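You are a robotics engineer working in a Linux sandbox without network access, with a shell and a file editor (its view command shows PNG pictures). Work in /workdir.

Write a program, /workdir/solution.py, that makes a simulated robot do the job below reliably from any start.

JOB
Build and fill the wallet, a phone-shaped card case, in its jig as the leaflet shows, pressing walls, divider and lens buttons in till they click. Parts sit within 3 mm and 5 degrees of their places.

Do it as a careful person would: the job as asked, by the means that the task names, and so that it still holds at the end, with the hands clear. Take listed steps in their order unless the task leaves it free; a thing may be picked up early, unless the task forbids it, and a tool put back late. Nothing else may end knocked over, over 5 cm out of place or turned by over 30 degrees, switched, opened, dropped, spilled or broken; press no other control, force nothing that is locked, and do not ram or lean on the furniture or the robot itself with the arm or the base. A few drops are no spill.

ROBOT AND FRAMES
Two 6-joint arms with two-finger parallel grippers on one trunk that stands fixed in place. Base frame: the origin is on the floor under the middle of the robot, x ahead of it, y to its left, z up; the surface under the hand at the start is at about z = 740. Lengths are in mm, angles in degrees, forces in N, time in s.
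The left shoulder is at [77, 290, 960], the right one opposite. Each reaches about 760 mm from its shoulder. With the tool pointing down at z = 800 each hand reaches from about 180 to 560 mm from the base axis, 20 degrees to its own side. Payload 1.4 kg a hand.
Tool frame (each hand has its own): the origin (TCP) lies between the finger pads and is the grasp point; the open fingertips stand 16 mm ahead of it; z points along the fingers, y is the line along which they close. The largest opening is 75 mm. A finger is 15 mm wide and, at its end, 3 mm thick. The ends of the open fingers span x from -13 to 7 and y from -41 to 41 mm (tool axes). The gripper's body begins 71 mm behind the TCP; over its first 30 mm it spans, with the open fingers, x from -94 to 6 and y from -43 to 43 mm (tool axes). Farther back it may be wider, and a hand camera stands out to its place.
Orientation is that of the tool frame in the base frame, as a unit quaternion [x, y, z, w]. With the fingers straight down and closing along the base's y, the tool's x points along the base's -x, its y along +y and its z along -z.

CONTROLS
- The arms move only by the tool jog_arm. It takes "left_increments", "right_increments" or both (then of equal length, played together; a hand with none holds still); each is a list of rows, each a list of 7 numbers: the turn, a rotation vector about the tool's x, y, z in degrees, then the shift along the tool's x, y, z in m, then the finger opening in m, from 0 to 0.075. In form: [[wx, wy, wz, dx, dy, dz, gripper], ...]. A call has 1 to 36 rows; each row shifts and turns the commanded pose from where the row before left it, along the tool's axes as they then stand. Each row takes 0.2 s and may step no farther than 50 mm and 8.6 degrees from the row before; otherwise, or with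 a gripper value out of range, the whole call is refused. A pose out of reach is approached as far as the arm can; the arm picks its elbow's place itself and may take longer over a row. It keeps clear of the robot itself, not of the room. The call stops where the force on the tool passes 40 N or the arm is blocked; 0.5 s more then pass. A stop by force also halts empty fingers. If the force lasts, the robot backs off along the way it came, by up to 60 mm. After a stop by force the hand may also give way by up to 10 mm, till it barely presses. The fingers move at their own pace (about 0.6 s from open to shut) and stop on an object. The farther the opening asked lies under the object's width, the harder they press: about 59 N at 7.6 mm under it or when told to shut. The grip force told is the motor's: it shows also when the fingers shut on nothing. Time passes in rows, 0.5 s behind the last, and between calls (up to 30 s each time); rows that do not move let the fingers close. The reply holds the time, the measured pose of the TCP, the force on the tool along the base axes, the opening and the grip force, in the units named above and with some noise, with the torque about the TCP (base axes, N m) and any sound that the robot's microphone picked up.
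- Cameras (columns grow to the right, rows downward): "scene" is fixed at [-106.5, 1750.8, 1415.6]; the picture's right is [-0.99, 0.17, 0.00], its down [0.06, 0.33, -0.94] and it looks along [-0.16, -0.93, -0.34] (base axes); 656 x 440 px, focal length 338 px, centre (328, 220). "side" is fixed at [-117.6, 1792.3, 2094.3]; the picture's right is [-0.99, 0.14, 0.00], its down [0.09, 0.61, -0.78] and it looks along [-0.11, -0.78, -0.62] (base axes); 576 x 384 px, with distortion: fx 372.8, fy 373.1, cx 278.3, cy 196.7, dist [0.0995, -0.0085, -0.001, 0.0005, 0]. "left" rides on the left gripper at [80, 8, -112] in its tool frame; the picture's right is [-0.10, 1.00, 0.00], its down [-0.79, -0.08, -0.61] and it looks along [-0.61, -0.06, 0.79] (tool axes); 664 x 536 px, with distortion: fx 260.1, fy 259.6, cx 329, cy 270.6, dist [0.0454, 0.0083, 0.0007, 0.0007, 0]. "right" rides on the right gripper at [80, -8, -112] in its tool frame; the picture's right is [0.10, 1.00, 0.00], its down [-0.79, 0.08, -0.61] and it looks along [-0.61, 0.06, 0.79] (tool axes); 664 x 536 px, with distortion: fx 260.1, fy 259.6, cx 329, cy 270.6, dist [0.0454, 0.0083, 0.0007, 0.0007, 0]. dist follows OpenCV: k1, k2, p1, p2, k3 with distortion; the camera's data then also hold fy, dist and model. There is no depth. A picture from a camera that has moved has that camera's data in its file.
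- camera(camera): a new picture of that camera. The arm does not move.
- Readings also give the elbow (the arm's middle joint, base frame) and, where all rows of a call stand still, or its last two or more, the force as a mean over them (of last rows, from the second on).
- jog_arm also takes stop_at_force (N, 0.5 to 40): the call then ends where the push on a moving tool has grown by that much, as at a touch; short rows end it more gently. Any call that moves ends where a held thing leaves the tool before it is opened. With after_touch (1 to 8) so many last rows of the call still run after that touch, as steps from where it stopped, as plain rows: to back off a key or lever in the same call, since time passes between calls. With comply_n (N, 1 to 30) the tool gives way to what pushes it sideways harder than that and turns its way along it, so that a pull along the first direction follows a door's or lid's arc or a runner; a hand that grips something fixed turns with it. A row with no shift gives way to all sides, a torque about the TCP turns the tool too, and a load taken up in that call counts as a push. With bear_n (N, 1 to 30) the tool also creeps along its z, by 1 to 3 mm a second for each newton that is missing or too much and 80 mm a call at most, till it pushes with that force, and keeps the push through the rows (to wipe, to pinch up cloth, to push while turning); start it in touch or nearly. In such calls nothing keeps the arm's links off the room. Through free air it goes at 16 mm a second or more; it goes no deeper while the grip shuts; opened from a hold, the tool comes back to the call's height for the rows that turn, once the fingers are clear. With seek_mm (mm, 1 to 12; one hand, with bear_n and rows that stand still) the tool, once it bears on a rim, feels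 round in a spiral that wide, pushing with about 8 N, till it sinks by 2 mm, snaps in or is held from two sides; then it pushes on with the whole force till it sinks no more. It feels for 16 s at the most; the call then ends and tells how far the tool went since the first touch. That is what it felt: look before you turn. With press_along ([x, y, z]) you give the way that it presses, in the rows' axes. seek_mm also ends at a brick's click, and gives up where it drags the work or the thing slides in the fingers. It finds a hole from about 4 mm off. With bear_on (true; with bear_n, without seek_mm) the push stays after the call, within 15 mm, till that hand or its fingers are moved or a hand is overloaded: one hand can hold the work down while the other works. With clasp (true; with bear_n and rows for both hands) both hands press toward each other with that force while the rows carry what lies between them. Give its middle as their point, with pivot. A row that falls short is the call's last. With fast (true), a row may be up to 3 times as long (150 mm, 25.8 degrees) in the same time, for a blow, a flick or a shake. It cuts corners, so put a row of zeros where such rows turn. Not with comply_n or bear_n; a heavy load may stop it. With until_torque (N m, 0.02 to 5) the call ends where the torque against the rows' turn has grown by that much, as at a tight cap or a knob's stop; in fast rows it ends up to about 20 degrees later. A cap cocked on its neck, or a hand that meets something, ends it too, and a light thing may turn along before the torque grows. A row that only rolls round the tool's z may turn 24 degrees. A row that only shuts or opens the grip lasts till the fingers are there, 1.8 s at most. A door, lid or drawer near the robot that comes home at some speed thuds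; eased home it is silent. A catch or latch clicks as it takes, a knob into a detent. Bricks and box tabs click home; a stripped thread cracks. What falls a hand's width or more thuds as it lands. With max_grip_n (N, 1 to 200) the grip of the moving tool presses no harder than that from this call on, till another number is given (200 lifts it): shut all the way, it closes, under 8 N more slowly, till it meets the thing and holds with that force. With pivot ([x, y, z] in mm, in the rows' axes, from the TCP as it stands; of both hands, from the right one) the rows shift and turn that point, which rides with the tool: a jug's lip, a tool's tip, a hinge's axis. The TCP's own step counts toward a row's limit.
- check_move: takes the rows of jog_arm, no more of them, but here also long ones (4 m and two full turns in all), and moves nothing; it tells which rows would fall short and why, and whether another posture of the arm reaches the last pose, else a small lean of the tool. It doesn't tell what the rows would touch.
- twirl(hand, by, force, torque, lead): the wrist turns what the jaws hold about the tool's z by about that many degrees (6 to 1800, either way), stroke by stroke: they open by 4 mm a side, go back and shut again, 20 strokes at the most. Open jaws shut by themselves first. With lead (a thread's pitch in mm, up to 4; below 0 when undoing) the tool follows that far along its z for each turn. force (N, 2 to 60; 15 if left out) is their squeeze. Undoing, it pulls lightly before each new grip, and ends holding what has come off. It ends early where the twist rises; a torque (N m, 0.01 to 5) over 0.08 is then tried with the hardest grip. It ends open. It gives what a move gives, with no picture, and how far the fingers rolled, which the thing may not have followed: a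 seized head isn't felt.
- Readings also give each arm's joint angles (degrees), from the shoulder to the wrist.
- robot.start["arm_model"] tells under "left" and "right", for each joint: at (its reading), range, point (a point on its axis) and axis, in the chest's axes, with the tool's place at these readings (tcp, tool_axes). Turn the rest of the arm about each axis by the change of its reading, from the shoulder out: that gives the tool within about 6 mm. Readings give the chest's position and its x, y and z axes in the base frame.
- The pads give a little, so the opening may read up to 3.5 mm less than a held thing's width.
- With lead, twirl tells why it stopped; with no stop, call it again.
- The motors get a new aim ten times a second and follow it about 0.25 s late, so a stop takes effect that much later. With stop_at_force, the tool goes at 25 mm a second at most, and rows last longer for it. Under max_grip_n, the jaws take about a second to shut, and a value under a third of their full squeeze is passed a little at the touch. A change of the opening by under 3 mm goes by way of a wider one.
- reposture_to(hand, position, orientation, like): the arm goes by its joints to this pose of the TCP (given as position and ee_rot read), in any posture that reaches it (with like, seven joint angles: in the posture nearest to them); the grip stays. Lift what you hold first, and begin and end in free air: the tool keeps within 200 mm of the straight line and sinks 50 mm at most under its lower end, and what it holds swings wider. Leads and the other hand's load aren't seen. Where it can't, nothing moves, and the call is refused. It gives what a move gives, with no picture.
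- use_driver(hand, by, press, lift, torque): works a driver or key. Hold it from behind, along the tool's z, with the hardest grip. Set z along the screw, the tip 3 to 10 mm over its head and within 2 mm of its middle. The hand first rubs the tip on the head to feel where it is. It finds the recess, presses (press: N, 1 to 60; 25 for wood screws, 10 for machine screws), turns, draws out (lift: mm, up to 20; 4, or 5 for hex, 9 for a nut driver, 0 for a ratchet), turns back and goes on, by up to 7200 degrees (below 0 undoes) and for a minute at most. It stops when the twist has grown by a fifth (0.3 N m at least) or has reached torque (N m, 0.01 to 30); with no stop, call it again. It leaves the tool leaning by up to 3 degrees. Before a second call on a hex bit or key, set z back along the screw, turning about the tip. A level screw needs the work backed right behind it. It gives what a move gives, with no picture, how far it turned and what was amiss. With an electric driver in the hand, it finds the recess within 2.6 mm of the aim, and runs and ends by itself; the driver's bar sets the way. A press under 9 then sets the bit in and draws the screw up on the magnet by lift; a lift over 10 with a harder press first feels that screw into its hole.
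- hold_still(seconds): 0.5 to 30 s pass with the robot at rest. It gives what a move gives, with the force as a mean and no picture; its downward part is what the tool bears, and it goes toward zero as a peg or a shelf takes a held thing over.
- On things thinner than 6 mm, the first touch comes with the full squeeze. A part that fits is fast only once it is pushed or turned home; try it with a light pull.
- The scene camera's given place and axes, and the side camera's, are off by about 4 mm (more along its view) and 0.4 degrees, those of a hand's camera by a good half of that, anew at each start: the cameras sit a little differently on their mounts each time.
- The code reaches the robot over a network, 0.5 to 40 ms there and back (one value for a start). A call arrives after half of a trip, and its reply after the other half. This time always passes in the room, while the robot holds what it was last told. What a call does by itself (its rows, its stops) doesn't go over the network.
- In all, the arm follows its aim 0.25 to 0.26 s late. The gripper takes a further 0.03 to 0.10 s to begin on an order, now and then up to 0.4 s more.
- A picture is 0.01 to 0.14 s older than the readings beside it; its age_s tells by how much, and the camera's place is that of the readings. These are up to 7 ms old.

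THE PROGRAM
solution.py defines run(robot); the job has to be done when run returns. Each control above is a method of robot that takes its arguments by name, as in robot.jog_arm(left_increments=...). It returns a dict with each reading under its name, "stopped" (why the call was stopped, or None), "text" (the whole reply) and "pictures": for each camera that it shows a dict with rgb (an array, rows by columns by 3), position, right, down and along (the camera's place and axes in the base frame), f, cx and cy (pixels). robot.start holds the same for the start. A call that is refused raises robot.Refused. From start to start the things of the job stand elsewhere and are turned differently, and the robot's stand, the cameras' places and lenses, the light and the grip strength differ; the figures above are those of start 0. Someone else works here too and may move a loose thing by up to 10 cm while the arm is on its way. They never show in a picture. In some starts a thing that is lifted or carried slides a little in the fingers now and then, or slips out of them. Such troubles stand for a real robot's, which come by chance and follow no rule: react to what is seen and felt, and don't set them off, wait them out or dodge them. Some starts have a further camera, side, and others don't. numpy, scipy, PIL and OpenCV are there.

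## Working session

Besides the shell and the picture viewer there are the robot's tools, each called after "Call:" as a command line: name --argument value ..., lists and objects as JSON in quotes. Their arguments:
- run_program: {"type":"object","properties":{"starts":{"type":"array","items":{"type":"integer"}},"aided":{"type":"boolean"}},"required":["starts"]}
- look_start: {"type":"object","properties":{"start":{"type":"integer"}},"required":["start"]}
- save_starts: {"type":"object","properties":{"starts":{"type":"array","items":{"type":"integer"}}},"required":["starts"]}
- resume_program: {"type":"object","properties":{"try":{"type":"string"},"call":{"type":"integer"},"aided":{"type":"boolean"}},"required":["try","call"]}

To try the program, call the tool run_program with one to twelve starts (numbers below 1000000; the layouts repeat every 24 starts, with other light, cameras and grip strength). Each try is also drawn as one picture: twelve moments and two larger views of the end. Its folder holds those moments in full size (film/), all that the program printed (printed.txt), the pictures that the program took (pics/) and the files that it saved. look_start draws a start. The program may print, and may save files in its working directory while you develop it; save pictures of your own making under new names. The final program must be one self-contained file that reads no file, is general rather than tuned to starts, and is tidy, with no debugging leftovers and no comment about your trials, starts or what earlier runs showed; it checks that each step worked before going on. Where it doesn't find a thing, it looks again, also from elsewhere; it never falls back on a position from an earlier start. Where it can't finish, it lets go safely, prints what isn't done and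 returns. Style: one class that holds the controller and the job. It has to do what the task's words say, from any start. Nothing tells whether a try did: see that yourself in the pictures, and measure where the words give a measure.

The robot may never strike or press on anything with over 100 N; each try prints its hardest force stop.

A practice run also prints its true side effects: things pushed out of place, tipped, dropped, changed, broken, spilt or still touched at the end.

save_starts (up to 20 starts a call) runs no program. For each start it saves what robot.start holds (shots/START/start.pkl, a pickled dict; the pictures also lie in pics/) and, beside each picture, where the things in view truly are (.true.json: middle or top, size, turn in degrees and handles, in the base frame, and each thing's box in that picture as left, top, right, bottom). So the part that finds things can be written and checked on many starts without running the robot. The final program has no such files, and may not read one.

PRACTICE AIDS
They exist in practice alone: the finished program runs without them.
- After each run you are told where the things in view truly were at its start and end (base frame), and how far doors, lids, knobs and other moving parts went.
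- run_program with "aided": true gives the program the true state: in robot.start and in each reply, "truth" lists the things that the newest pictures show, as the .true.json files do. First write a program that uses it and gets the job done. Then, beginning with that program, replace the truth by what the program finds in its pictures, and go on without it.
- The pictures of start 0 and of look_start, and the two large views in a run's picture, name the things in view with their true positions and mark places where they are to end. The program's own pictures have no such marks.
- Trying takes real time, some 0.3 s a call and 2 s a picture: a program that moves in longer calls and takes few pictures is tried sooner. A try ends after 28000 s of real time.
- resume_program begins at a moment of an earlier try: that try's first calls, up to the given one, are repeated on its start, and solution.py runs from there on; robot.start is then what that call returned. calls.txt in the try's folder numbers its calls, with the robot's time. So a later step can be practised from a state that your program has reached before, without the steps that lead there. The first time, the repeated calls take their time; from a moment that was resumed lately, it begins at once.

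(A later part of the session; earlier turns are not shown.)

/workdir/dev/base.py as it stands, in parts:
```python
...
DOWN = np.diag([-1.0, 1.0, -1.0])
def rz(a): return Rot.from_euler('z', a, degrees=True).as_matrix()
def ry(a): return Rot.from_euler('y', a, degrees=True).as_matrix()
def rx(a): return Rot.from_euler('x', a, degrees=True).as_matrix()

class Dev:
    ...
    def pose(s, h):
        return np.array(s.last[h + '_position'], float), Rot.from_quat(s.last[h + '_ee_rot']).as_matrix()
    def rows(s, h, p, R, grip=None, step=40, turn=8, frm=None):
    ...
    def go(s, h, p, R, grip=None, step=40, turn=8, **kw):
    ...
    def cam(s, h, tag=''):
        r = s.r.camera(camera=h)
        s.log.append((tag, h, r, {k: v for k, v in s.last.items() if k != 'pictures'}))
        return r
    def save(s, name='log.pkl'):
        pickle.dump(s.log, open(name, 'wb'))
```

Call:
run_program --starts '[3]' --aided true

```text
start 3: the program ran to its end; ended at 41 s after 55 calls; force stops 0; side effects: none; picture: runs/004_start3/film.png
truly, at the start (base frame, mm): sim pocket insert middle [459.0, -45.0, 759.0], turned 0.0 degrees; red sim card middle [287.0, 10.0, 756.0], turned -90.0 degrees; green sim card middle [287.0, -45.0, 756.0], turned -90.0 degrees; orange eject pin middle [287.0, -103.0, 757.0], turned -90.0 degrees; yellow travel card middle [283.0, -295.0, 756.0], turned -90.0 degrees; purple travel card middle [363.0, -295.0, 756.0], turned -90.0 degrees; blue wallet cover middle [455.0, -248.0, 761.0], turned -90.0 degrees; long wall strip middle [229.0, 49.0, 751.0], turned -175.0 degrees; long wall strip middle [407.0, 278.0, 751.0], turned -54.0 degrees; white end wall middle [465.0, 31.0, 753.0], turned -130.0 degrees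; grey end wall middle [229.0, -92.0, 748.0], turned -51.0 degrees; divider strip middle [479.0, 261.0, 753.0], turned 159.0 degrees; black lens button middle [217.0, -207.0, 745.0], turned 160.0 degrees; black lens button middle [347.0, -410.0, 745.0], turned -74.0 degrees; slotted wallet back middle [375.0, -45.0, 751.0], turned -90.0 degrees; wallet parts board middle [375.0, -45.0, 748.0], turned -90.0 degrees
truly, at the end (base frame, mm): sim pocket insert middle [459.0, -47.0, 759.0], turned -1.0 degrees; red sim card middle [287.0, 10.0, 756.0], turned -90.0 degrees; green sim card middle [287.0, -45.0, 756.0], turned -90.0 degrees; orange eject pin middle [287.0, -103.0, 757.0], turned -90.0 degrees; yellow travel card middle [283.0, -295.0, 756.0], turned -90.0 degrees; purple travel card middle [363.0, -295.0, 756.0], turned -90.0 degrees; blue wallet cover middle [455.0, -248.0, 761.0], turned -90.0 degrees; long wall strip middle [229.0, 49.0, 751.0], turned -175.0 degrees; long wall strip middle [407.0, 278.0, 751.0], turned -54.0 degrees; white end wall middle [465.0, 31.0, 753.0], turned -130.0 degrees; grey end wall middle [229.0, -92.0, 748.0], turned -51.0 degrees; divider strip middle [479.0, 261.0, 753.0], turned 159.0 degrees; black lens button middle [217.0, -207.0, 745.0], turned 160.0 degrees; black lens button middle [347.0, -410.0, 745.0], turned -74.0 degrees; slotted wallet back middle [375.0, -45.0, 751.0], turned -90.0 degrees; wallet parts board middle [375.0, -45.0, 748.0], turned -90.0 degrees
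 [-0.   0.8  0.1] F [2.0, 1.3, -0.7] gap 75.0 None t 13.6
right go [445.3  -5.  790. ] err [-1.   0.6  2.5] [ 0.4 -0.1  0.5] F [-3.5, -3.2, -0.2] gap 75.0 None t 14.8
right go [525.3 -45.  790. ] err [0.9 1.3 5.4] [ 0.1 -0.6 -0.1] F [-5.2, -2.4, 0.6] gap 75.0 None t 15.9
right go [ 525.3 -290.   790. ] err [-1.5 -1.  -5.2] [-0.3  0.7 -0.2] F [3.4, 0.5, -1.6] gap 75.0 None t 17.9
right go [ 500. -250.  790.] err [ 0.1 -2.3  3.3] [-0.3 -0.5  0.2] F [-7.5, -1.5, 0.5] gap 75.0 None t 19.2
right go [ 380. -290.  790.] err [ 0.   0.  -1.5] [-0.3  0.5  0. ] F [3.3, 0.5, -1.0] gap 75.0 None t 20.6
right go [ 405.3 -180.   790. ] err [-1.6 -0.5 -1.7] [0.1 0.8 0.5] F [2.9, 0.4, -1.2] gap 75.0 None t 21.9
right go [ 355.3 -100.   790. ] err [-3.8 -2.2 -4.1] [-0.3  1.   0.5] F [0.7, -0.5, -0.6] gap 75.0 None t 23.1
right go [355.3 -20.  790. ] err [-3.5 -0.6  2.7] [0.4 0.1 0.6] F [-1.2, -2.3, 0.3] gap 75.0 None t 24.0
RESET ["right hand out of reach, approached as far as the arm can: row 3 (row 3: the arm would meet the robot's body; short by 21.0 mm and 1.0 degrees)"]
right go [ 299.8 -100.   790. ] err [10.  16.2  0.6] [-0.3 -0.9 -0.2] F [0.8, 2.5, -0.8] gap 75.0 None t 25.2
RESET ["right hand out of reach, approached as far as the arm can: row 1 (row 1: the arm would meet the robot's body; short by 30.0 mm and 0.0 degrees)"]
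right go [ 289.8 -207.   790. ] err [ 20.  123.2   0.6] [-0.3 -0.9 -0.2] F [1.2, 2.4, -1.0] gap 75.0 None t 25.9
right go [ 300. -300.  900.] err [ 0.6 -0.9 -0.8] [ 0.  -0.3 -0.2] F [-0.2, 1.1, -0.2] gap 75.0 None t 27.9
left go [400. 200. 900.] err [-0.9 -0.3  2.7] [-0.2 -0.1 -0.1] F [-4.7, 1.5, -1.1] gap 75.0 None t 29.6
left go [480. 170. 790.] err [ 0.5 -1.   3. ] [-0.3 -0.3 -0.1] F [-4.8, 1.5, 1.1] gap 75.0 None t 30.9
left go [370. 170. 790.] err [-1.5 -1.1 -2.3] [-0.1  0.6 -0.1] F [4.3, -0.8, -2.1] gap 75.0 None t 32.1
left go [525.3  31.  790. ] err [-2.3 -0.2  4.3] [ 0.   0.1 -0.1] F [-4.7, 2.9, 1.1] gap 75.0 None t 33.8
left go [545.3 260.  790. ] err [-1.5 -0.6 -3.9] [0.3 0.7 0.3] F [2.9, -1.0, -2.1] gap 75.0 None t 35.6
left go [475.3 280.  790. ] err [-0.1 -0.7 -3.1] [0.3 0.5 0.2] F [3.5, 0.0, -0.2] gap 75.0 None t 36.5
left go [365.3 160.  790. ] err [-1.4 -0.3 -2.7] [ 0.   0.3 -0.1] F [2.5, -0.9, -2.3] gap 75.0 None t 38.1
left go [495.3 160.  790. ] err [-0.2 -3.2  5.2] [-0.1 -0.9  0.2] F [-3.7, 0.9, 0.7] gap 75.0 None t 39.4
left go [400. 200. 900.] err [-2.8 -2.4 -4.7] [ 0.5  0.7 -0.1] F [1.9, -1.5, -0.3] gap 75.0 None t 40.8
```

```bash
cd /workdir; cat > dev/mont.py <<'EOF'
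import sys,pickle
from PIL import Image, ImageDraw
def montage(ims, cols, out='/tmp/a.png', labels=None):
    w=max(i.size[0] for i in ims); h=max(i.size[1] for i in ims)
    W=Image.new('RGB',(w*cols,h*((len(ims)+cols-1)//cols)))
    for i,m in enumerate(ims):
        m=m.copy()
        if labels: ImageDraw.Draw(m).text((3,3),str(labels[i]),fill=(255,255,0))
        W.paste(m,(w*(i%cols),h*(i//cols)))
    W.save(out)
def crop(rgb,box,k,rot=0):
    m=Image.fromarray(rgb).crop(box); m=m.resize((int(m.size[0]*k),int(m.size[1]*k)),Image.LANCZOS)
    return m.rotate(rot) if rot else m
EOF
python3 -c "
exec(open('dev/mont.py').read())
L=pickle.load(open('runs/004_start3/log.pkl','rb'))
ims=[list(l[2]['pictures'].values())[0]['rgb'] for l in L]
montage([crop(m,(0,0,664,330),.6) for m in ims],5,labels=range(99))
montage([crop(ims[i],(0,0,664,400),1.5,180) for i in (0,1)],2,'/tmp/b.png')
"
```

```text
(no output)
```

View /tmp/a.png

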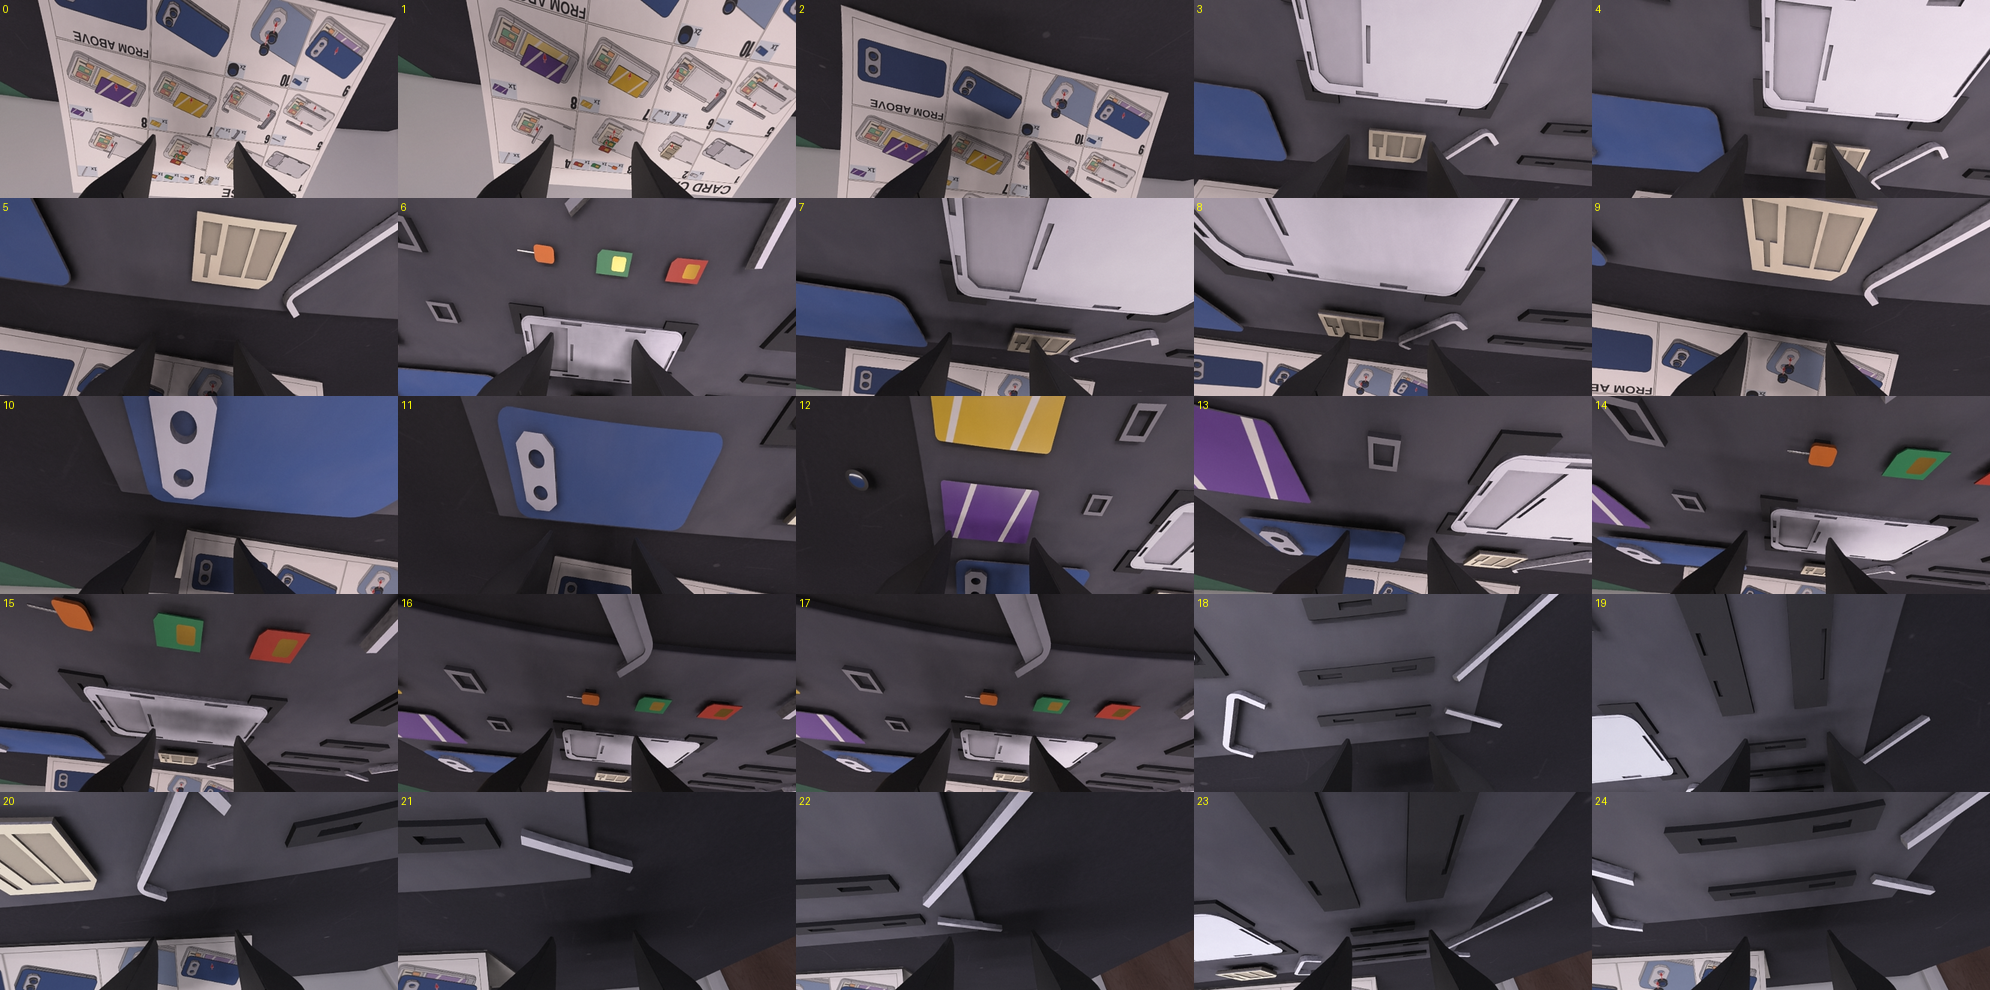

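View /tmp/b.png

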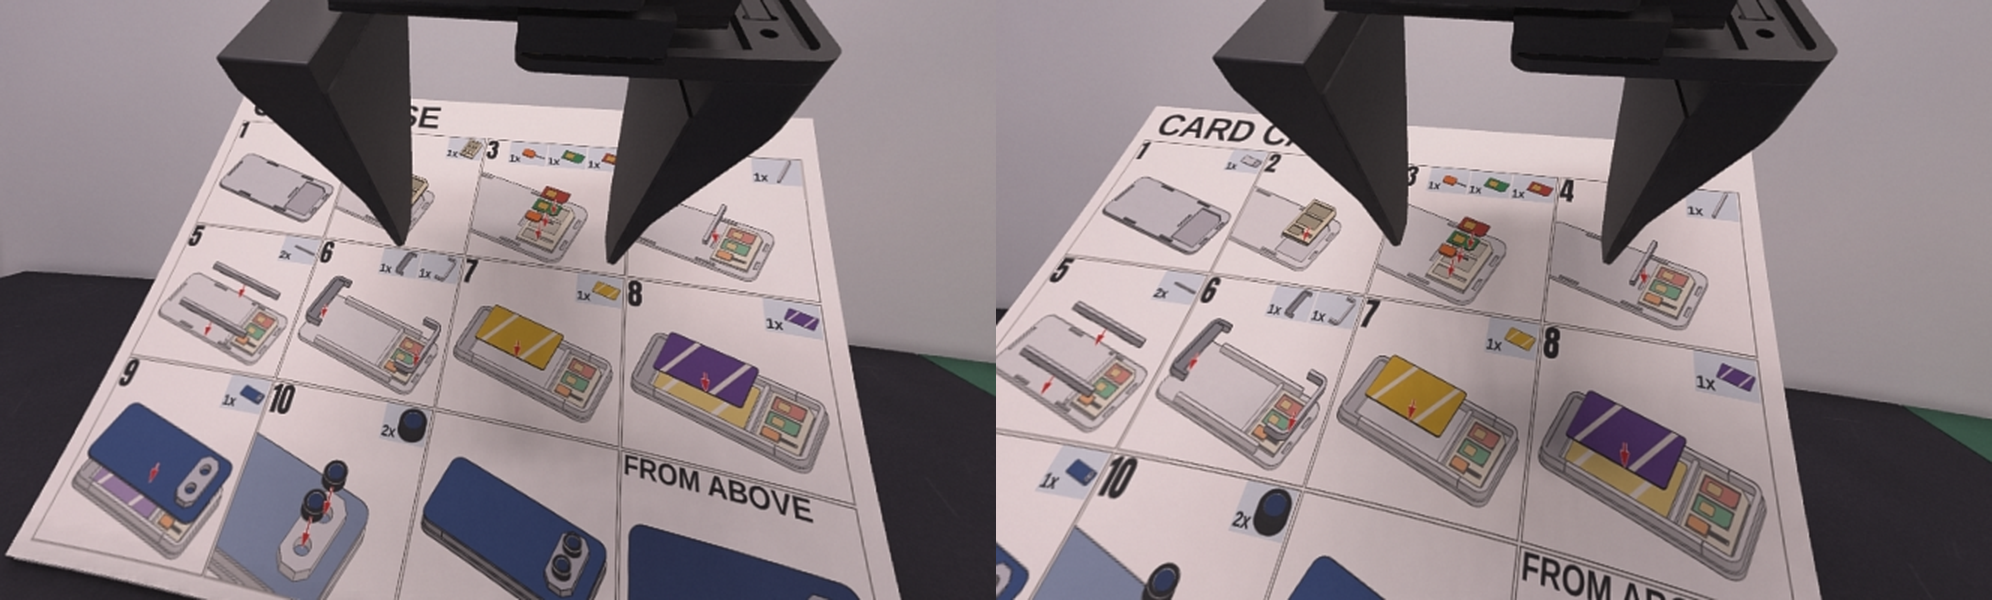

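```bash
cd /workdir; python3 -c "
exec(open('dev/mont.py').read())
L=pickle.load(open('runs/004_start3/log.pkl','rb'))
ims=[list(l[2]['pictures'].values())[0]['rgb'] for l in L]
montage([crop(ims[1],(300,190,520,310),4.5,180),crop(ims[1],(130,160,350,280),4.5,180),crop(ims[1],(400,80,620,200),4.5,180),crop(ims[1],(80,50,300,170),4.5,180)],2)
montage([crop(ims[5],(280,0,580,210),3.3,180),crop(ims[15],(0,0,560,150),1.8,180),crop(ims[7],(200,0,500,210),3.3,180),crop(ims[10],(160,0,460,210),3.3,180)],2,'/tmp/b.png')
"
```

```text
(no output)
```

View /tmp/a.png

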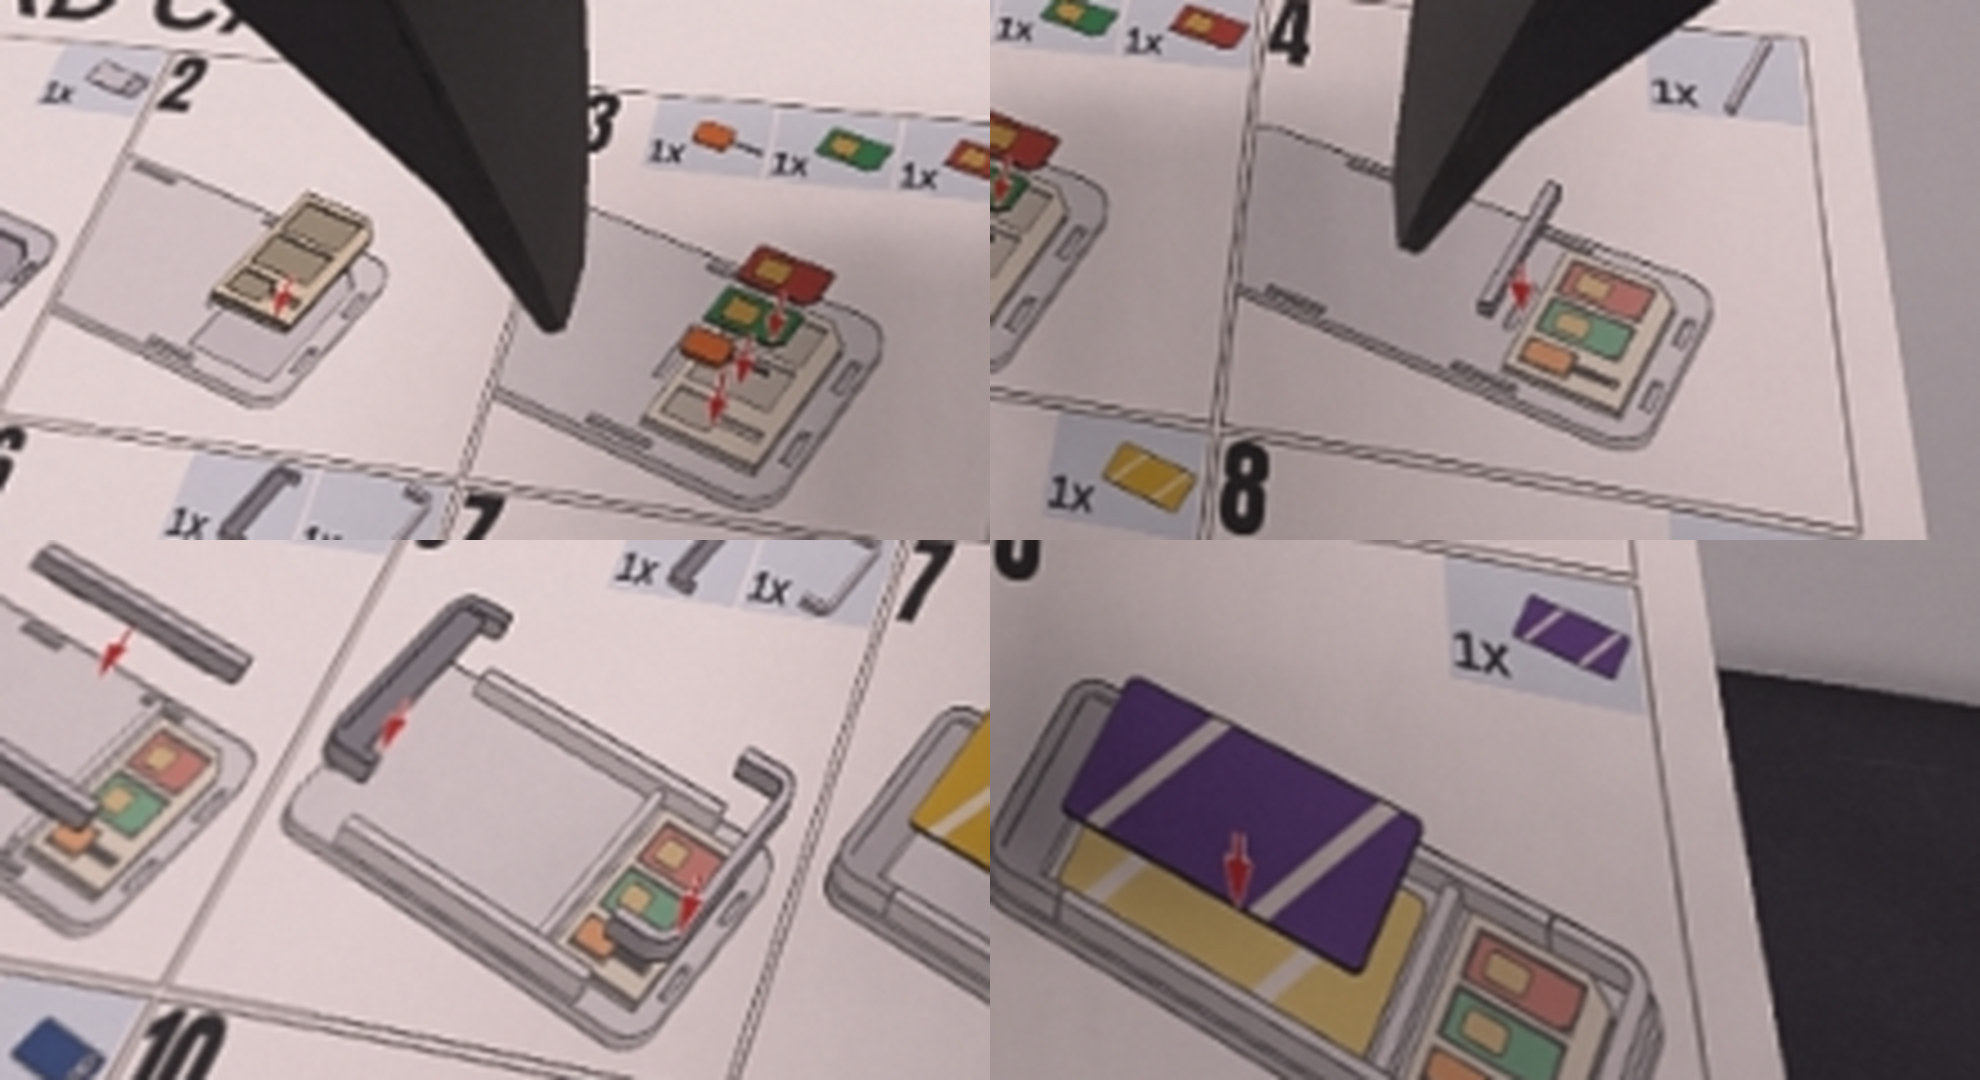

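View /tmp/b.png

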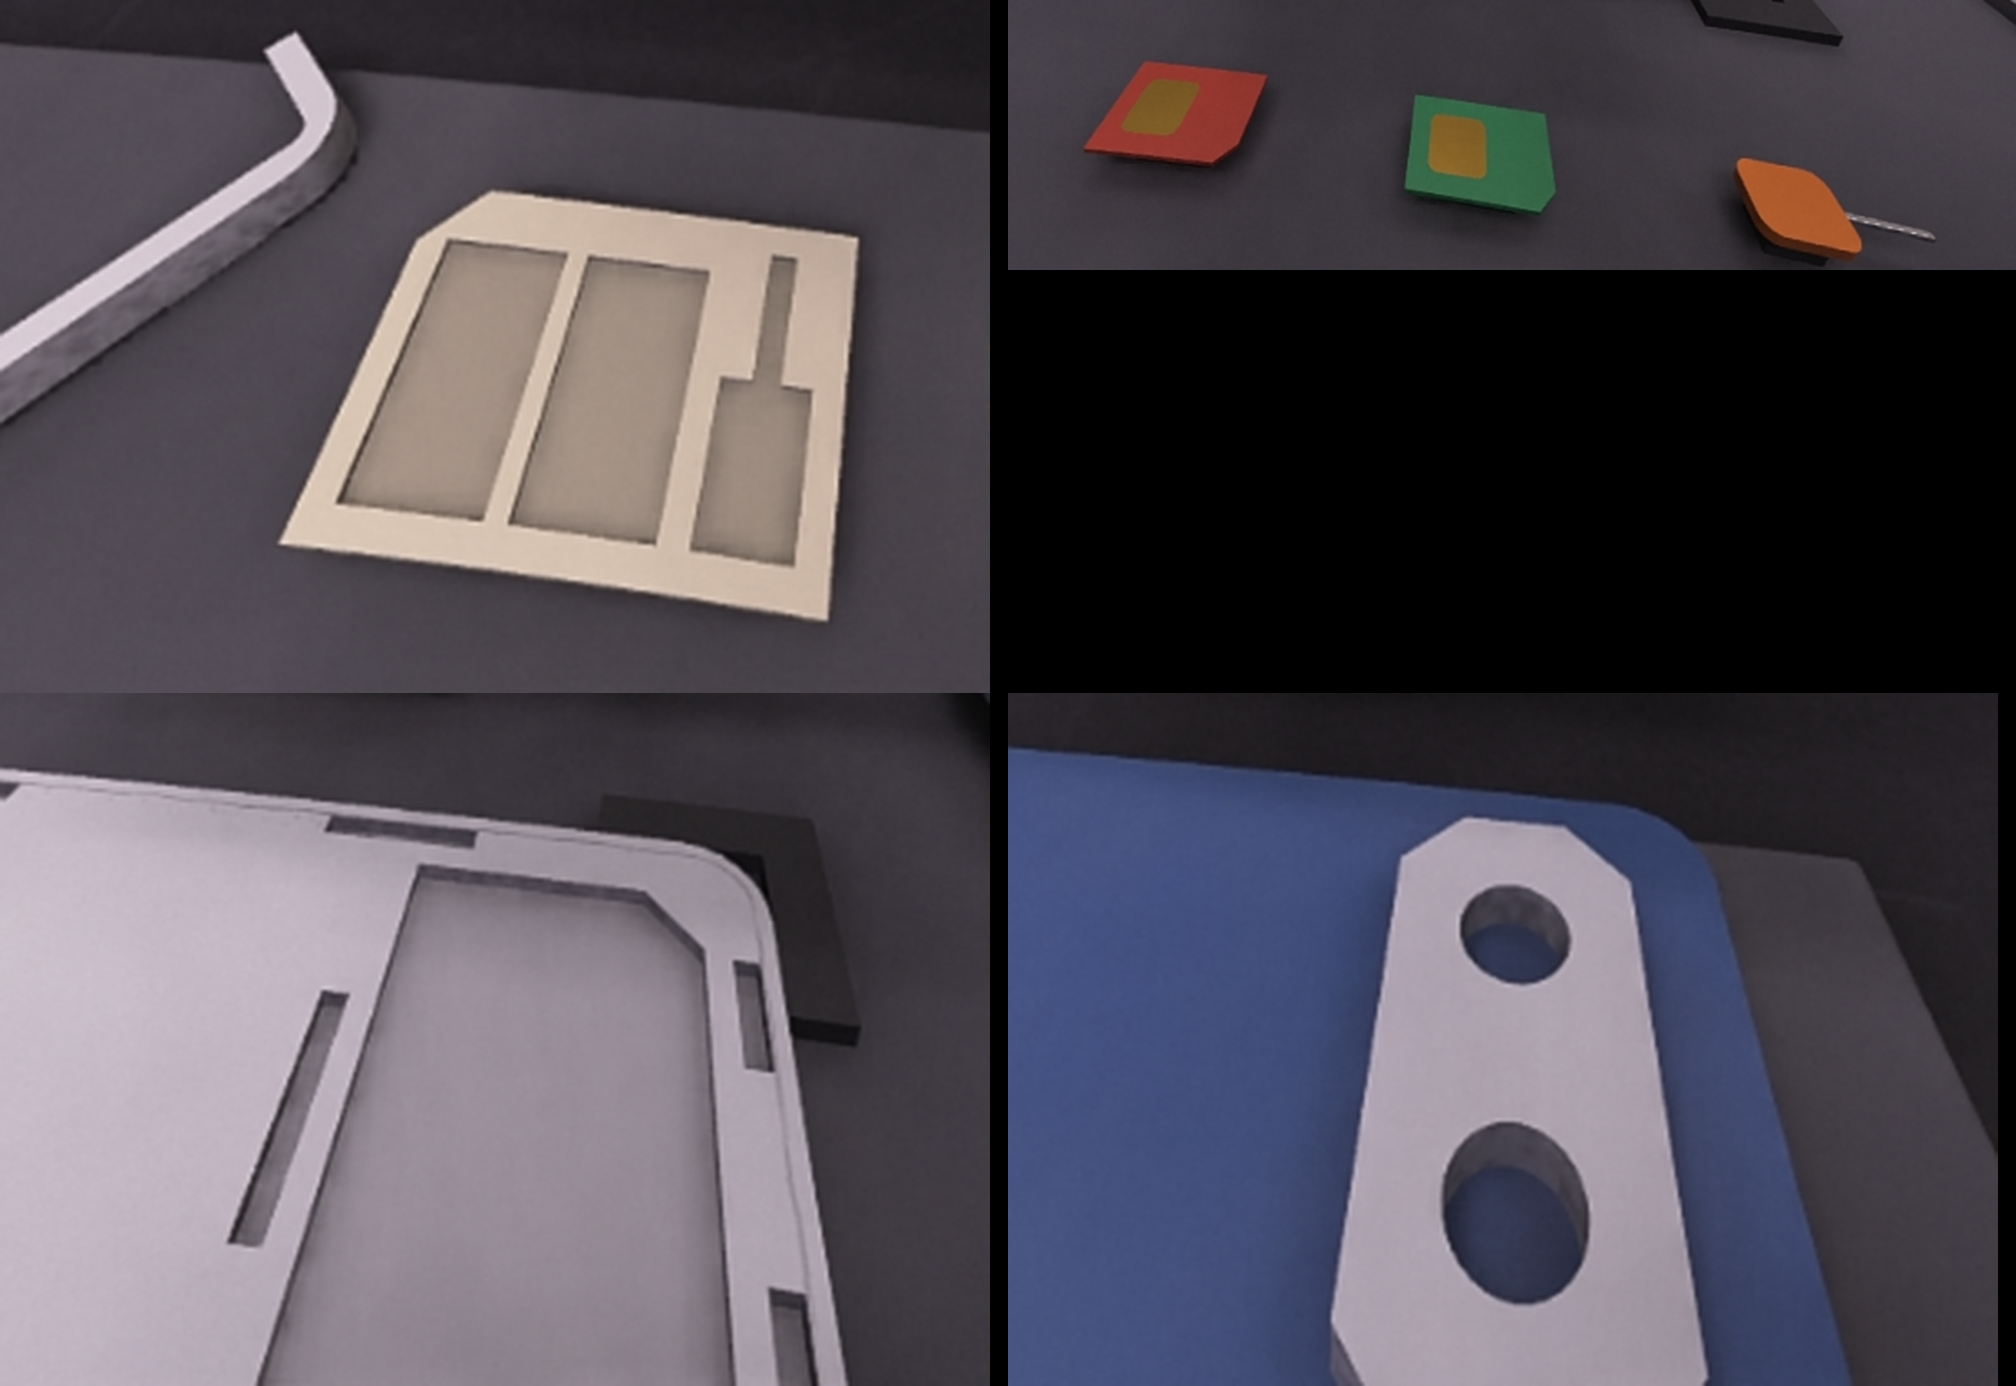

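```bash
cd /workdir
cat > dev/vis.py <<'EOF'
import numpy as np, cv2
from scipy.spatial.transform import Rotation as Rot

def frame(p=(0, 0, 0), R=None):
    T = np.eye(4); T[:3, 3] = p
    if R is not None: T[:3, :3] = R
    return T
def rot(v): return cv2.Rodrigues(np.radians(np.asarray(v, float)))[0]
def rotvec(R): return Rot.from_matrix(R[:3, :3]).as_rotvec(degrees=True)
def inv(T): return frame(-T[:3, :3].T @ T[:3, 3], T[:3, :3].T)
def apply(T, P): return np.asarray(P, float) @ T[:3, :3].T + T[:3, 3]
def unit(v): return v / (np.linalg.norm(v, axis=-1, keepdims=True) + 1e-12)
def nudge(T, d, about):
    """T shifted by d[:3] and turned by d[3:] about a point, in the outer frame."""
    R = rot(d[3:])
    return frame(about - R @ about + d[:3], R) @ T

def box(x, y, w, h, r=0, n=5):
    if not r: return np.array([[x + w / 2, y - h / 2], [x + w / 2, y + h / 2], [x - w / 2, y + h / 2], [x - w / 2, y - h / 2]], float)
    out = []
    for k, (i, j) in enumerate(((1, -1), (1, 1), (-1, 1), (-1, -1))):
        a = np.radians(90 * k - 90 + np.linspace(0, 90, n + 1))
        out.append(np.c_[x + i * (w / 2 - r) + r * np.cos(a), y + j * (h / 2 - r) + r * np.sin(a)])
    return np.vstack(out)
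def disc(x, y, r, n=20):
    a = np.arange(n) * 2 * np.pi / n
    return np.c_[x + r * np.cos(a), y + r * np.sin(a)]

class Shape:
    """A rigid thing made of extruded outlines: (rings, bottom, top, colour)."""
    def __init__(s, layers, pitch=2.0):
        s.layers = []; P = []; D = []; tag = []
        for li, (rings, z0, z1, colour) in enumerate(layers):
            rings = [np.asarray(r, float) for r in rings]
            a = np.vstack(rings); e = np.vstack([np.roll(r, -1, 0) - r for r in rings])
            s.layers.append((a, e, z0, z1, np.array(colour, float), np.r_[a.min(0), z0], np.r_[a.max(0), z1]))
            before = np.vstack([r - np.roll(r, 1, 0) for r in rings])
            for k, (p, d, b) in enumerate(zip(a, e, before)):
                L = np.linalg.norm(d); n = int(max(1, round(L / pitch if L < 30 * pitch else 30 + (L / pitch - 30) / 3)))
                for z in (z0, z1) if z1 - z0 > 1.2 else (z1,):
                    P += [[*(p + d * (i + .5) / n), z] for i in range(n)]; D += [[*d / L, 0]] * n; tag += [(li, k, z == z1)] * n
                if z1 - z0 > 2 and unit(d) @ unit(b) < .8:
                    n = int(max(1, round((z1 - z0) / pitch)))
                    P += [[*p, z0 + (z1 - z0) * (i + .5) / n] for i in range(n)]; D += [[0, 0, 1]] * n; tag += [(li, k, 2)] * n
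        s.P, s.D, s.tag = np.array(P), np.array(D, float), np.array(tag)
        s.lo = np.min([l[5] for l in s.layers], 0); s.hi = np.max([l[6] for l in s.layers], 0)
    def cast(s, o, d, t):
        """Shortens t to the first hit of each ray; gives the hit rays, their colours and normals."""
        col = np.zeros_like(d); nor = np.zeros_like(d); hit = np.zeros(len(d), bool)
        r = 1 / np.where(np.abs(d) < 1e-9, 1e-9, d)
        def crossing(lo, hi, k):
            t0, t1 = (lo - o - .01) * r[k], (hi - o + .01) * r[k]
            near, far = np.minimum(t0, t1).max(1), np.maximum(t0, t1).min(1)
            return k[(near <= far) & (near < t[k]) & (far > 0)]
        some = crossing(s.lo, s.hi, np.arange(len(d)))
        for a, e, z0, z1, colour, lo, hi in s.layers if len(some) else ():
            k = crossing(lo, hi, some)
            if not len(k): continue
            dk = d[k]; w = a - o[:2]
            den = dk[:, :1] * e[:, 1] - dk[:, 1:2] * e[:, 0]; den[np.abs(den) < 1e-12] = 1e-12
            ts = (w[:, 0] * e[:, 1] - w[:, 1] * e[:, 0]) / den
            us = (w[:, 0] * dk[:, 1:2] - w[:, 1] * dk[:, :1]) / den
            on = (us >= 0) & (us < 1)
            tc = (np.where(dk[:, 2] < 0, z1, z0) - o[2]) * r[k, 2]
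            tc[((on & (ts > tc[:, None])).sum(1) % 2 == 0) | (tc <= 0)] = np.inf
            z = o[2] + ts * dk[:, 2:]
            ts = np.where(on & (z >= z0) & (z <= z1) & (ts > 0), ts, np.inf)
            j = ts.argmin(1); tw = ts[np.arange(len(k)), j]
            n = np.where((tc <= tw)[:, None], [0, 0, 1], np.c_[unit(e[j])[:, ::-1] * [1, -1], np.zeros(len(k))])
            n = n * -np.sign((n * dk).sum(1))[:, None]
            tn = np.minimum(tc, tw); b = tn < t[k]; k = k[b]
            t[k] = tn[b]; col[k] = colour; nor[k] = n[b]; hit[k] = True
        return hit, col, nor

TABLE = np.array([42., 42, 46])
class View:
    """A picture with its lens and the camera's pose T in the board's frame."""
    def __init__(s, pic):
        s.rgb = pic['rgb']; s.img = cv2.GaussianBlur(s.rgb.astype(np.float32), (0, 0), .6)
        s.f = np.array([pic['f'], pic.get('fy', pic['f'])]); s.c = np.array([pic['cx'], pic['cy']])
        s.dist = np.array(pic.get('dist', np.zeros(5)), float)
        s.read = frame(pic['position'], Rot.from_matrix(np.array([pic['right'], pic['down'], pic['along']]).T).as_matrix())
        s.T = s.read.copy(); s.size = np.array(s.rgb.shape[1::-1])
    def project(s, P, T=None):
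        q = apply(inv(s.T if T is None else T), P)
        z = np.maximum(q[..., 2], 1e-3); x, y = np.clip(q[..., 0] / z, -3, 3), np.clip(q[..., 1] / z, -3, 3)
        k1, k2, p1, p2, k3 = s.dist; r = x * x + y * y; g = 1 + r * (k1 + r * (k2 + r * k3))
        g = np.where(r < 4, g, 2)
        return np.stack([x * g + 2 * p1 * x * y + p2 * (r + 2 * x * x), y * g + p1 * (r + 2 * y * y) + 2 * p2 * x * y], -1) * s.f + s.c
    def rays(s, px):
        K = np.array([[s.f[0], 0, s.c[0]], [0, s.f[1], s.c[1]], [0, 0, 1]])
        q = cv2.undistortPoints(np.asarray(px, float).reshape(-1, 1, 2), K, s.dist).reshape(-1, 2)
        return unit(np.c_[q, np.ones(len(q))] @ s.T[:3, :3].T)
    def on_plane(s, px, z):
        d = s.rays(px); o = s.T[:3, 3]
        return o + d * ((z - o[2]) / d[:, 2])[:, None]
    def sample(s, px, img=None):
        px = np.asarray(px, np.float32); img = s.img if img is None else img
        return cv2.remap(img, px if px.ndim == 3 else px[:, None], None, cv2.INTER_CUBIC, borderMode=cv2.BORDER_REPLICATE).reshape(px.shape[:-1] + img.shape[2:])
    def plan(s, x0, y0, x1, y1, z, step, img=None):
        X, Y = np.meshgrid(np.arange(x0, x1, step), np.arange(y1, y0, -step))
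        return s.sample(s.project(np.stack([X, Y, np.full_like(X, z, dtype=float)], -1)), img)
    def render(s, d, scene):
        """Distance, expected colour and index of what each ray meets first."""
        o = s.T[:3, 3]; t = np.full(len(d), 5000.); col = np.tile(TABLE, (len(d), 1)); who = np.full(len(d), -1)
        for i, (shape, T) in enumerate(scene):
            hit, c, n = shape.cast(apply(inv(T), o), d @ T[:3, :3], t)
            col[hit] = c[hit] * (.55 + .45 * np.clip(n[hit] @ T[2, :3], -.3, 1))[:, None]; who[hit] = i
        return t, col, who
    def edges(s, scene, which, contrast=12):
        """Visible edge points of scene[which]: indices, and the colour step expected across each."""
        shape, T = scene[which]; P = apply(T, shape.P)
        px = s.project(P)
        k = np.flatnonzero((px > 4).all(1) & (px < s.size - 5).all(1))
        if not len(k): return k, np.zeros((0, 3))
        n = s.normals(P[k], shape.D[k] @ T[:3, :3].T, px[k])
        t, col, who = s.render(s.rays(np.vstack([px[k] + .35 * n, px[k] - .35 * n])), scene)
        t, col, who = t.reshape(2, -1), col.reshape(2, -1, 3), who.reshape(2, -1)
        far = np.linalg.norm(P[k] - s.T[:3, 3], axis=1); step = col[0] - col[1]
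        ok = (t.min(0) > far - 1.2 - far / 200) & (who == which).any(0) & (np.linalg.norm(step, axis=1) > contrast)
        return k[ok], step[ok]
    def normals(s, P, D, px):
        return unit(s.project(P + .2 * D) - px)[:, ::-1] * [1, -1]
    def match(s, P, D, step, reach):
        """For each edge point: pixel, normal, offset to the matching edge in the picture, and its strength."""
        px = s.project(P); n = s.normals(P, D, px)
        o = np.arange(-np.ceil(reach) - 1.5, np.ceil(reach) + 1.51, .5)
        line = px[:, None] + o[:, None] * n[:, None]; side = (n[:, ::-1] * [1, -1])[:, None]
        c = (s.sample(line) + s.sample(line + .8 * side) + s.sample(line - .8 * side)) / 3
        c = np.einsum('nkc,nc->nk', c, unit(step))
        g = c[:, 2:] - c[:, :-2]; o = o[1:-1]
        peak = (g[:, 1:-1] >= g[:, 2:]) & (g[:, 1:-1] >= g[:, :-2]) & (g[:, 1:-1] > 0)
        want = np.linalg.norm(step, axis=1)[:, None] * .25
        merit = np.where(peak, np.minimum(g[:, 1:-1], want + .2 * g[:, 1:-1]) * np.exp(-.5 * (o[1:-1] / reach) ** 2), 0)
        j = merit.argmax(1) + 1; i = np.arange(len(P))
        a, b, c = g[i, j - 1], g[i, j], g[i, j + 1]
        off = o[j] + .25 * (a - c) / np.minimum(a - 2 * b + c, -1e-6)
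        found = merit.max(1) > 0
        return px, n, np.where(found, off, 0), np.where(found, b, 0)

def jacobian(view, P, n, px, about):
    """Change of each point's image along its normal, per mm of shift and per degree of turn about a point."""
    G = np.stack([((view.project(P + .05 * e) - px) * n).sum(1) / .05 for e in np.eye(3)], 1)
    return np.c_[G, np.radians(np.cross(P - about, G))]

def weights(off, strength, reach):
    return np.clip(strength / 14, 0, 1) ** 2 * np.clip(1 - (off / (1.2 * reach)) ** 2, 0, 1) ** 2

def locate_camera(view, scene, use, reaches=(8, 5, 3, 2, 1.2, 1.2), prior=(10, 5)):
    T0 = view.T.copy(); L = np.diag(1 / np.repeat(np.array(prior, float), 3) ** 2)
    for it, reach in enumerate(reaches):
        if it in (0, 3):
            P, D, S = [], [], []
            for i in use:
                k, st = view.edges(scene, i); sh, T = scene[i]
                P.append(apply(T, sh.P[k])); D.append(sh.D[k] @ T[:3, :3].T); S.append(st)
            P, D, S = map(np.vstack, (P, D, S))
        px, n, off, g = view.match(P, D, S, reach)
        c = view.T[:3, 3].copy(); J = -jacobian(view, P, n, px, c)
        e = np.r_[T0[:3, 3] - c, rotvec(T0 @ inv(view.T))]; d = np.zeros(6)
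        for r in (reach * 1.5, reach, reach * .7):
            w = weights(off - J @ d, g, r)
            H = J.T @ (J * w[:, None]) + L
            d = np.linalg.solve(H, J.T @ (w * off) + L @ e)
        view.T = nudge(view.T, d, c)
    res = off - J @ d
    return dict(n=len(P), w=w.sum(), rms=np.sqrt((w * res ** 2).sum() / max(w.sum(), 1e-9)), H=H, P=P, res=res, wt=w)

def overlay(view, scene, k=2, box_=None, use=None):
    from PIL import Image
    im = np.array(Image.fromarray(view.rgb).resize(tuple(view.size * k), Image.LANCZOS))
    for i in (range(len(scene)) if use is None else use):
        idx, _ = view.edges(scene, i); sh, T = scene[i]
        for p in (view.project(apply(T, sh.P[idx])) + .5) * k - .5:
            cv2.circle(im, (int(round(p[0] * 8)), int(round(p[1] * 8))), 6, (255, 0, 0) if i % 2 == 0 else (0, 255, 0), -1, cv2.LINE_AA, 3)
    im = Image.fromarray(im)
    return im.crop([int(b * k) for b in box_]) if box_ is not None else im
EOF
cat > /tmp/t.py <<'EOF'
exec(open('dev/vis.py').read()); exec(open('dev/mont.py').read())
np.set_printoptions(suppress=True,linewidth=200,precision=2)
L=pickle.load(open('runs/004_start3/log.pkl','rb'))
B=frame([375,-45,0],rot([0,0,-90]))
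I=np.eye(4)
scene=[(Shape([([box(0,0,620,250)],740,749,(80,80,88))]),I),
 (Shape([([box(0,0,162,76,12)],749,753,(215,215,220))]),I),
 (Shape([([box(250,-92,85.6,54,3)],756,756.8,(220,180,50))]),I),
 (Shape([([box(250,-12,85.6,54,3)],756,756.8,(120,60,160))]),I),
 (Shape([([box(203,80,162,76,12)],758,761,(60,90,150))]),I),
 (Shape([([box(0,-88,25,15)],756,756.8,(50,140,80))]),I),
 (Shape([([box(-55,-88,25,15)],756,756.8,(180,60,50))]),I),
 (Shape([([box(0,84,58,36)],756,762,(210,200,170))]),I)]
V=[]
for i,l in enumerate(L):
    v=View(list(l[2]['pictures'].values())[0]); v.T=inv(B)@v.read; V.append(v)
montage([overlay(V[i],scene,1,(0,0,664,330)) for i in (3,6,12,14,18,19)],3)
EOF
python3 /tmp/t.py
```

```text
(no output)
```

View /tmp/a.png

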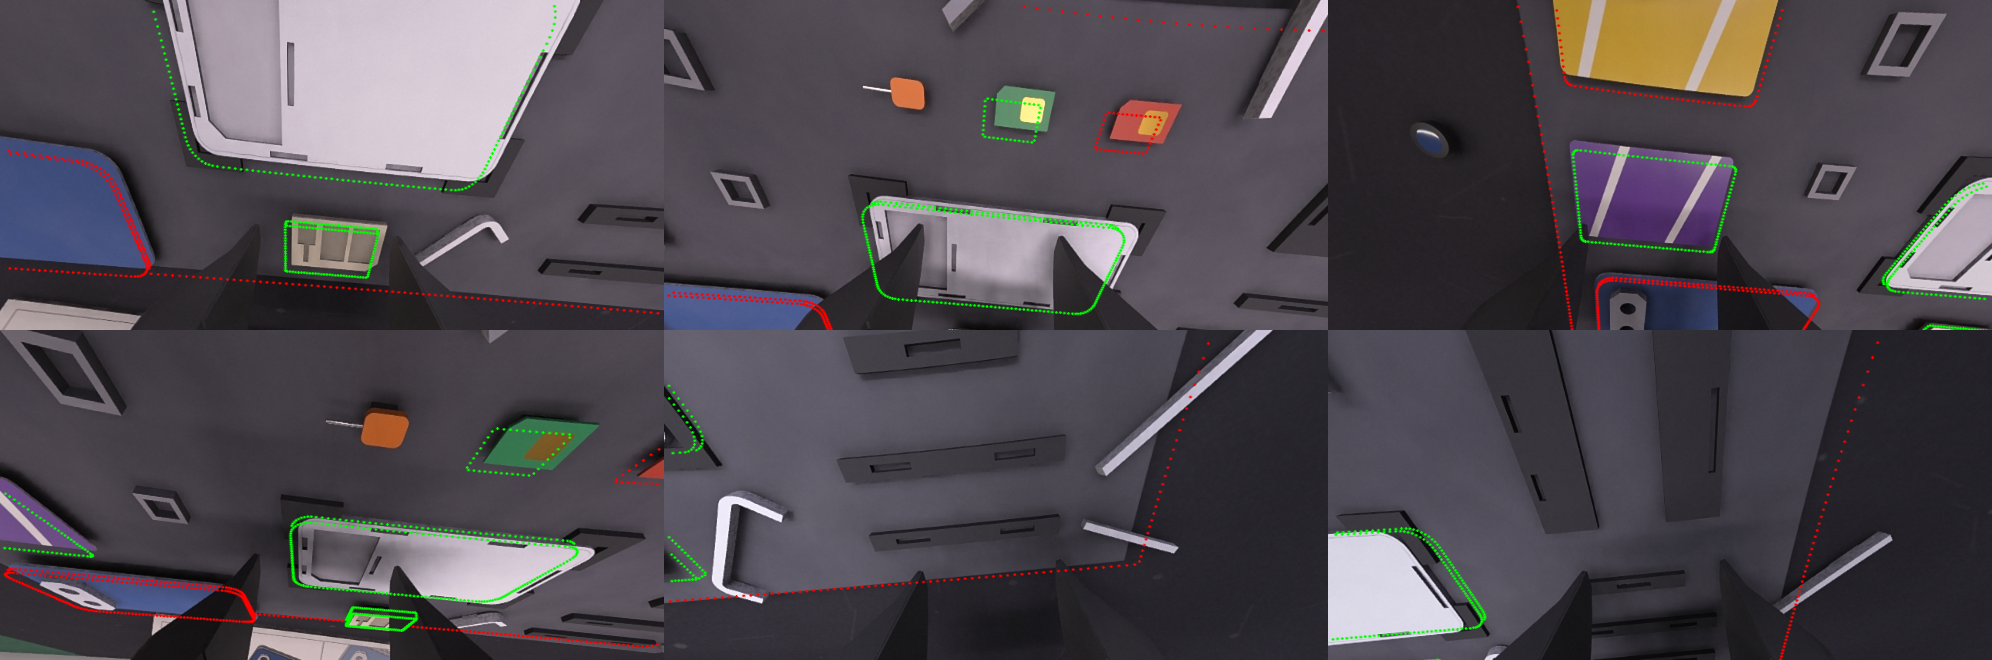

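```bash
cd /workdir; cat > dev/e3.py <<'EOF'
def run(robot):
    d = Dev(robot)
    def shot(h, cam_xy, pitch, yaw=0, z=830, tag=''):
        R = rz(yaw) @ ry(-pitch) @ DOWN
        p = np.array([*cam_xy, 0.]) - R @ [80, 0, -112]; p[2] = z
        if d.go(h, p, R): d.cam(h, tag)
    d.go('left', [250, 330, 1000], DOWN)
    for h, sg in (('right', -1), ('left', 1)):
        R = ry(-100) @ DOWN
        d.go(h, [480, sg * 330, 1200], R)
        for g in (75, 54, 25, 10, 0):
            d.go(h, [480, sg * 330, 1200], R, grip=g); d.last = robot.hold_still(seconds=1); d.cam(h, 'finger')
        d.go(h, [250, sg * 330, 1000], DOWN)
    # the right fingers seen by the left camera
    d.go('right', [400, -40, 960], DOWN, grip=30)
    d.go('left', [400, 100, 1000], rz(-60) @ ry(-35) @ DOWN, grip=75); d.cam('left', 'other')
    d.go('right', [400, -10, 960], rz(60) @ DOWN, grip=30); d.cam('left', 'other')
    d.go('right', [400, -10, 960], rz(-45) @ rx(30) @ DOWN, grip=30); d.cam('left', 'other')
    d.go('left', [250, 330, 1000], DOWN, grip=0)
    h = 'right'
    d.go(h, [400, -100, 900], DOWN, grip=0)
    for c in ((300, -45), (300, -150), (300, -260), (380, -260), (380, -150), (370, -45)):
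        shot(h, c, 0, z=810)
    shot(h, (375, -120), 0, 60, 800); shot(h, (375, -200), 15, 60, 800); shot(h, (400, -100), 10, -60, 800)
    shot(h, (330, -45), 0, 0, 795); shot(h, (330, -100), 0, 0, 795); shot(h, (350, -300), 25, 0, 800); shot(h, (320, -45), 0, 0, 880)
    d.go(h, [300, -330, 950], DOWN)
    h = 'left'
    d.go(h, [400, 200, 900], DOWN)
    for c in ((300, 180), (300, 80), (330, 0), (380, 80), (380, 180)):
        shot(h, c, 0, z=810)
    shot(h, (375, 30), 0, -60, 800); shot(h, (375, 150), 0, -60, 800); shot(h, (300, 100), 0, 0, 880)
    d.go(h, [400, 200, 900], DOWN)
    d.save()
EOF
cat dev/base.py dev/kin.py dev/e3.py > solution.py
```

```text
(no output)
```

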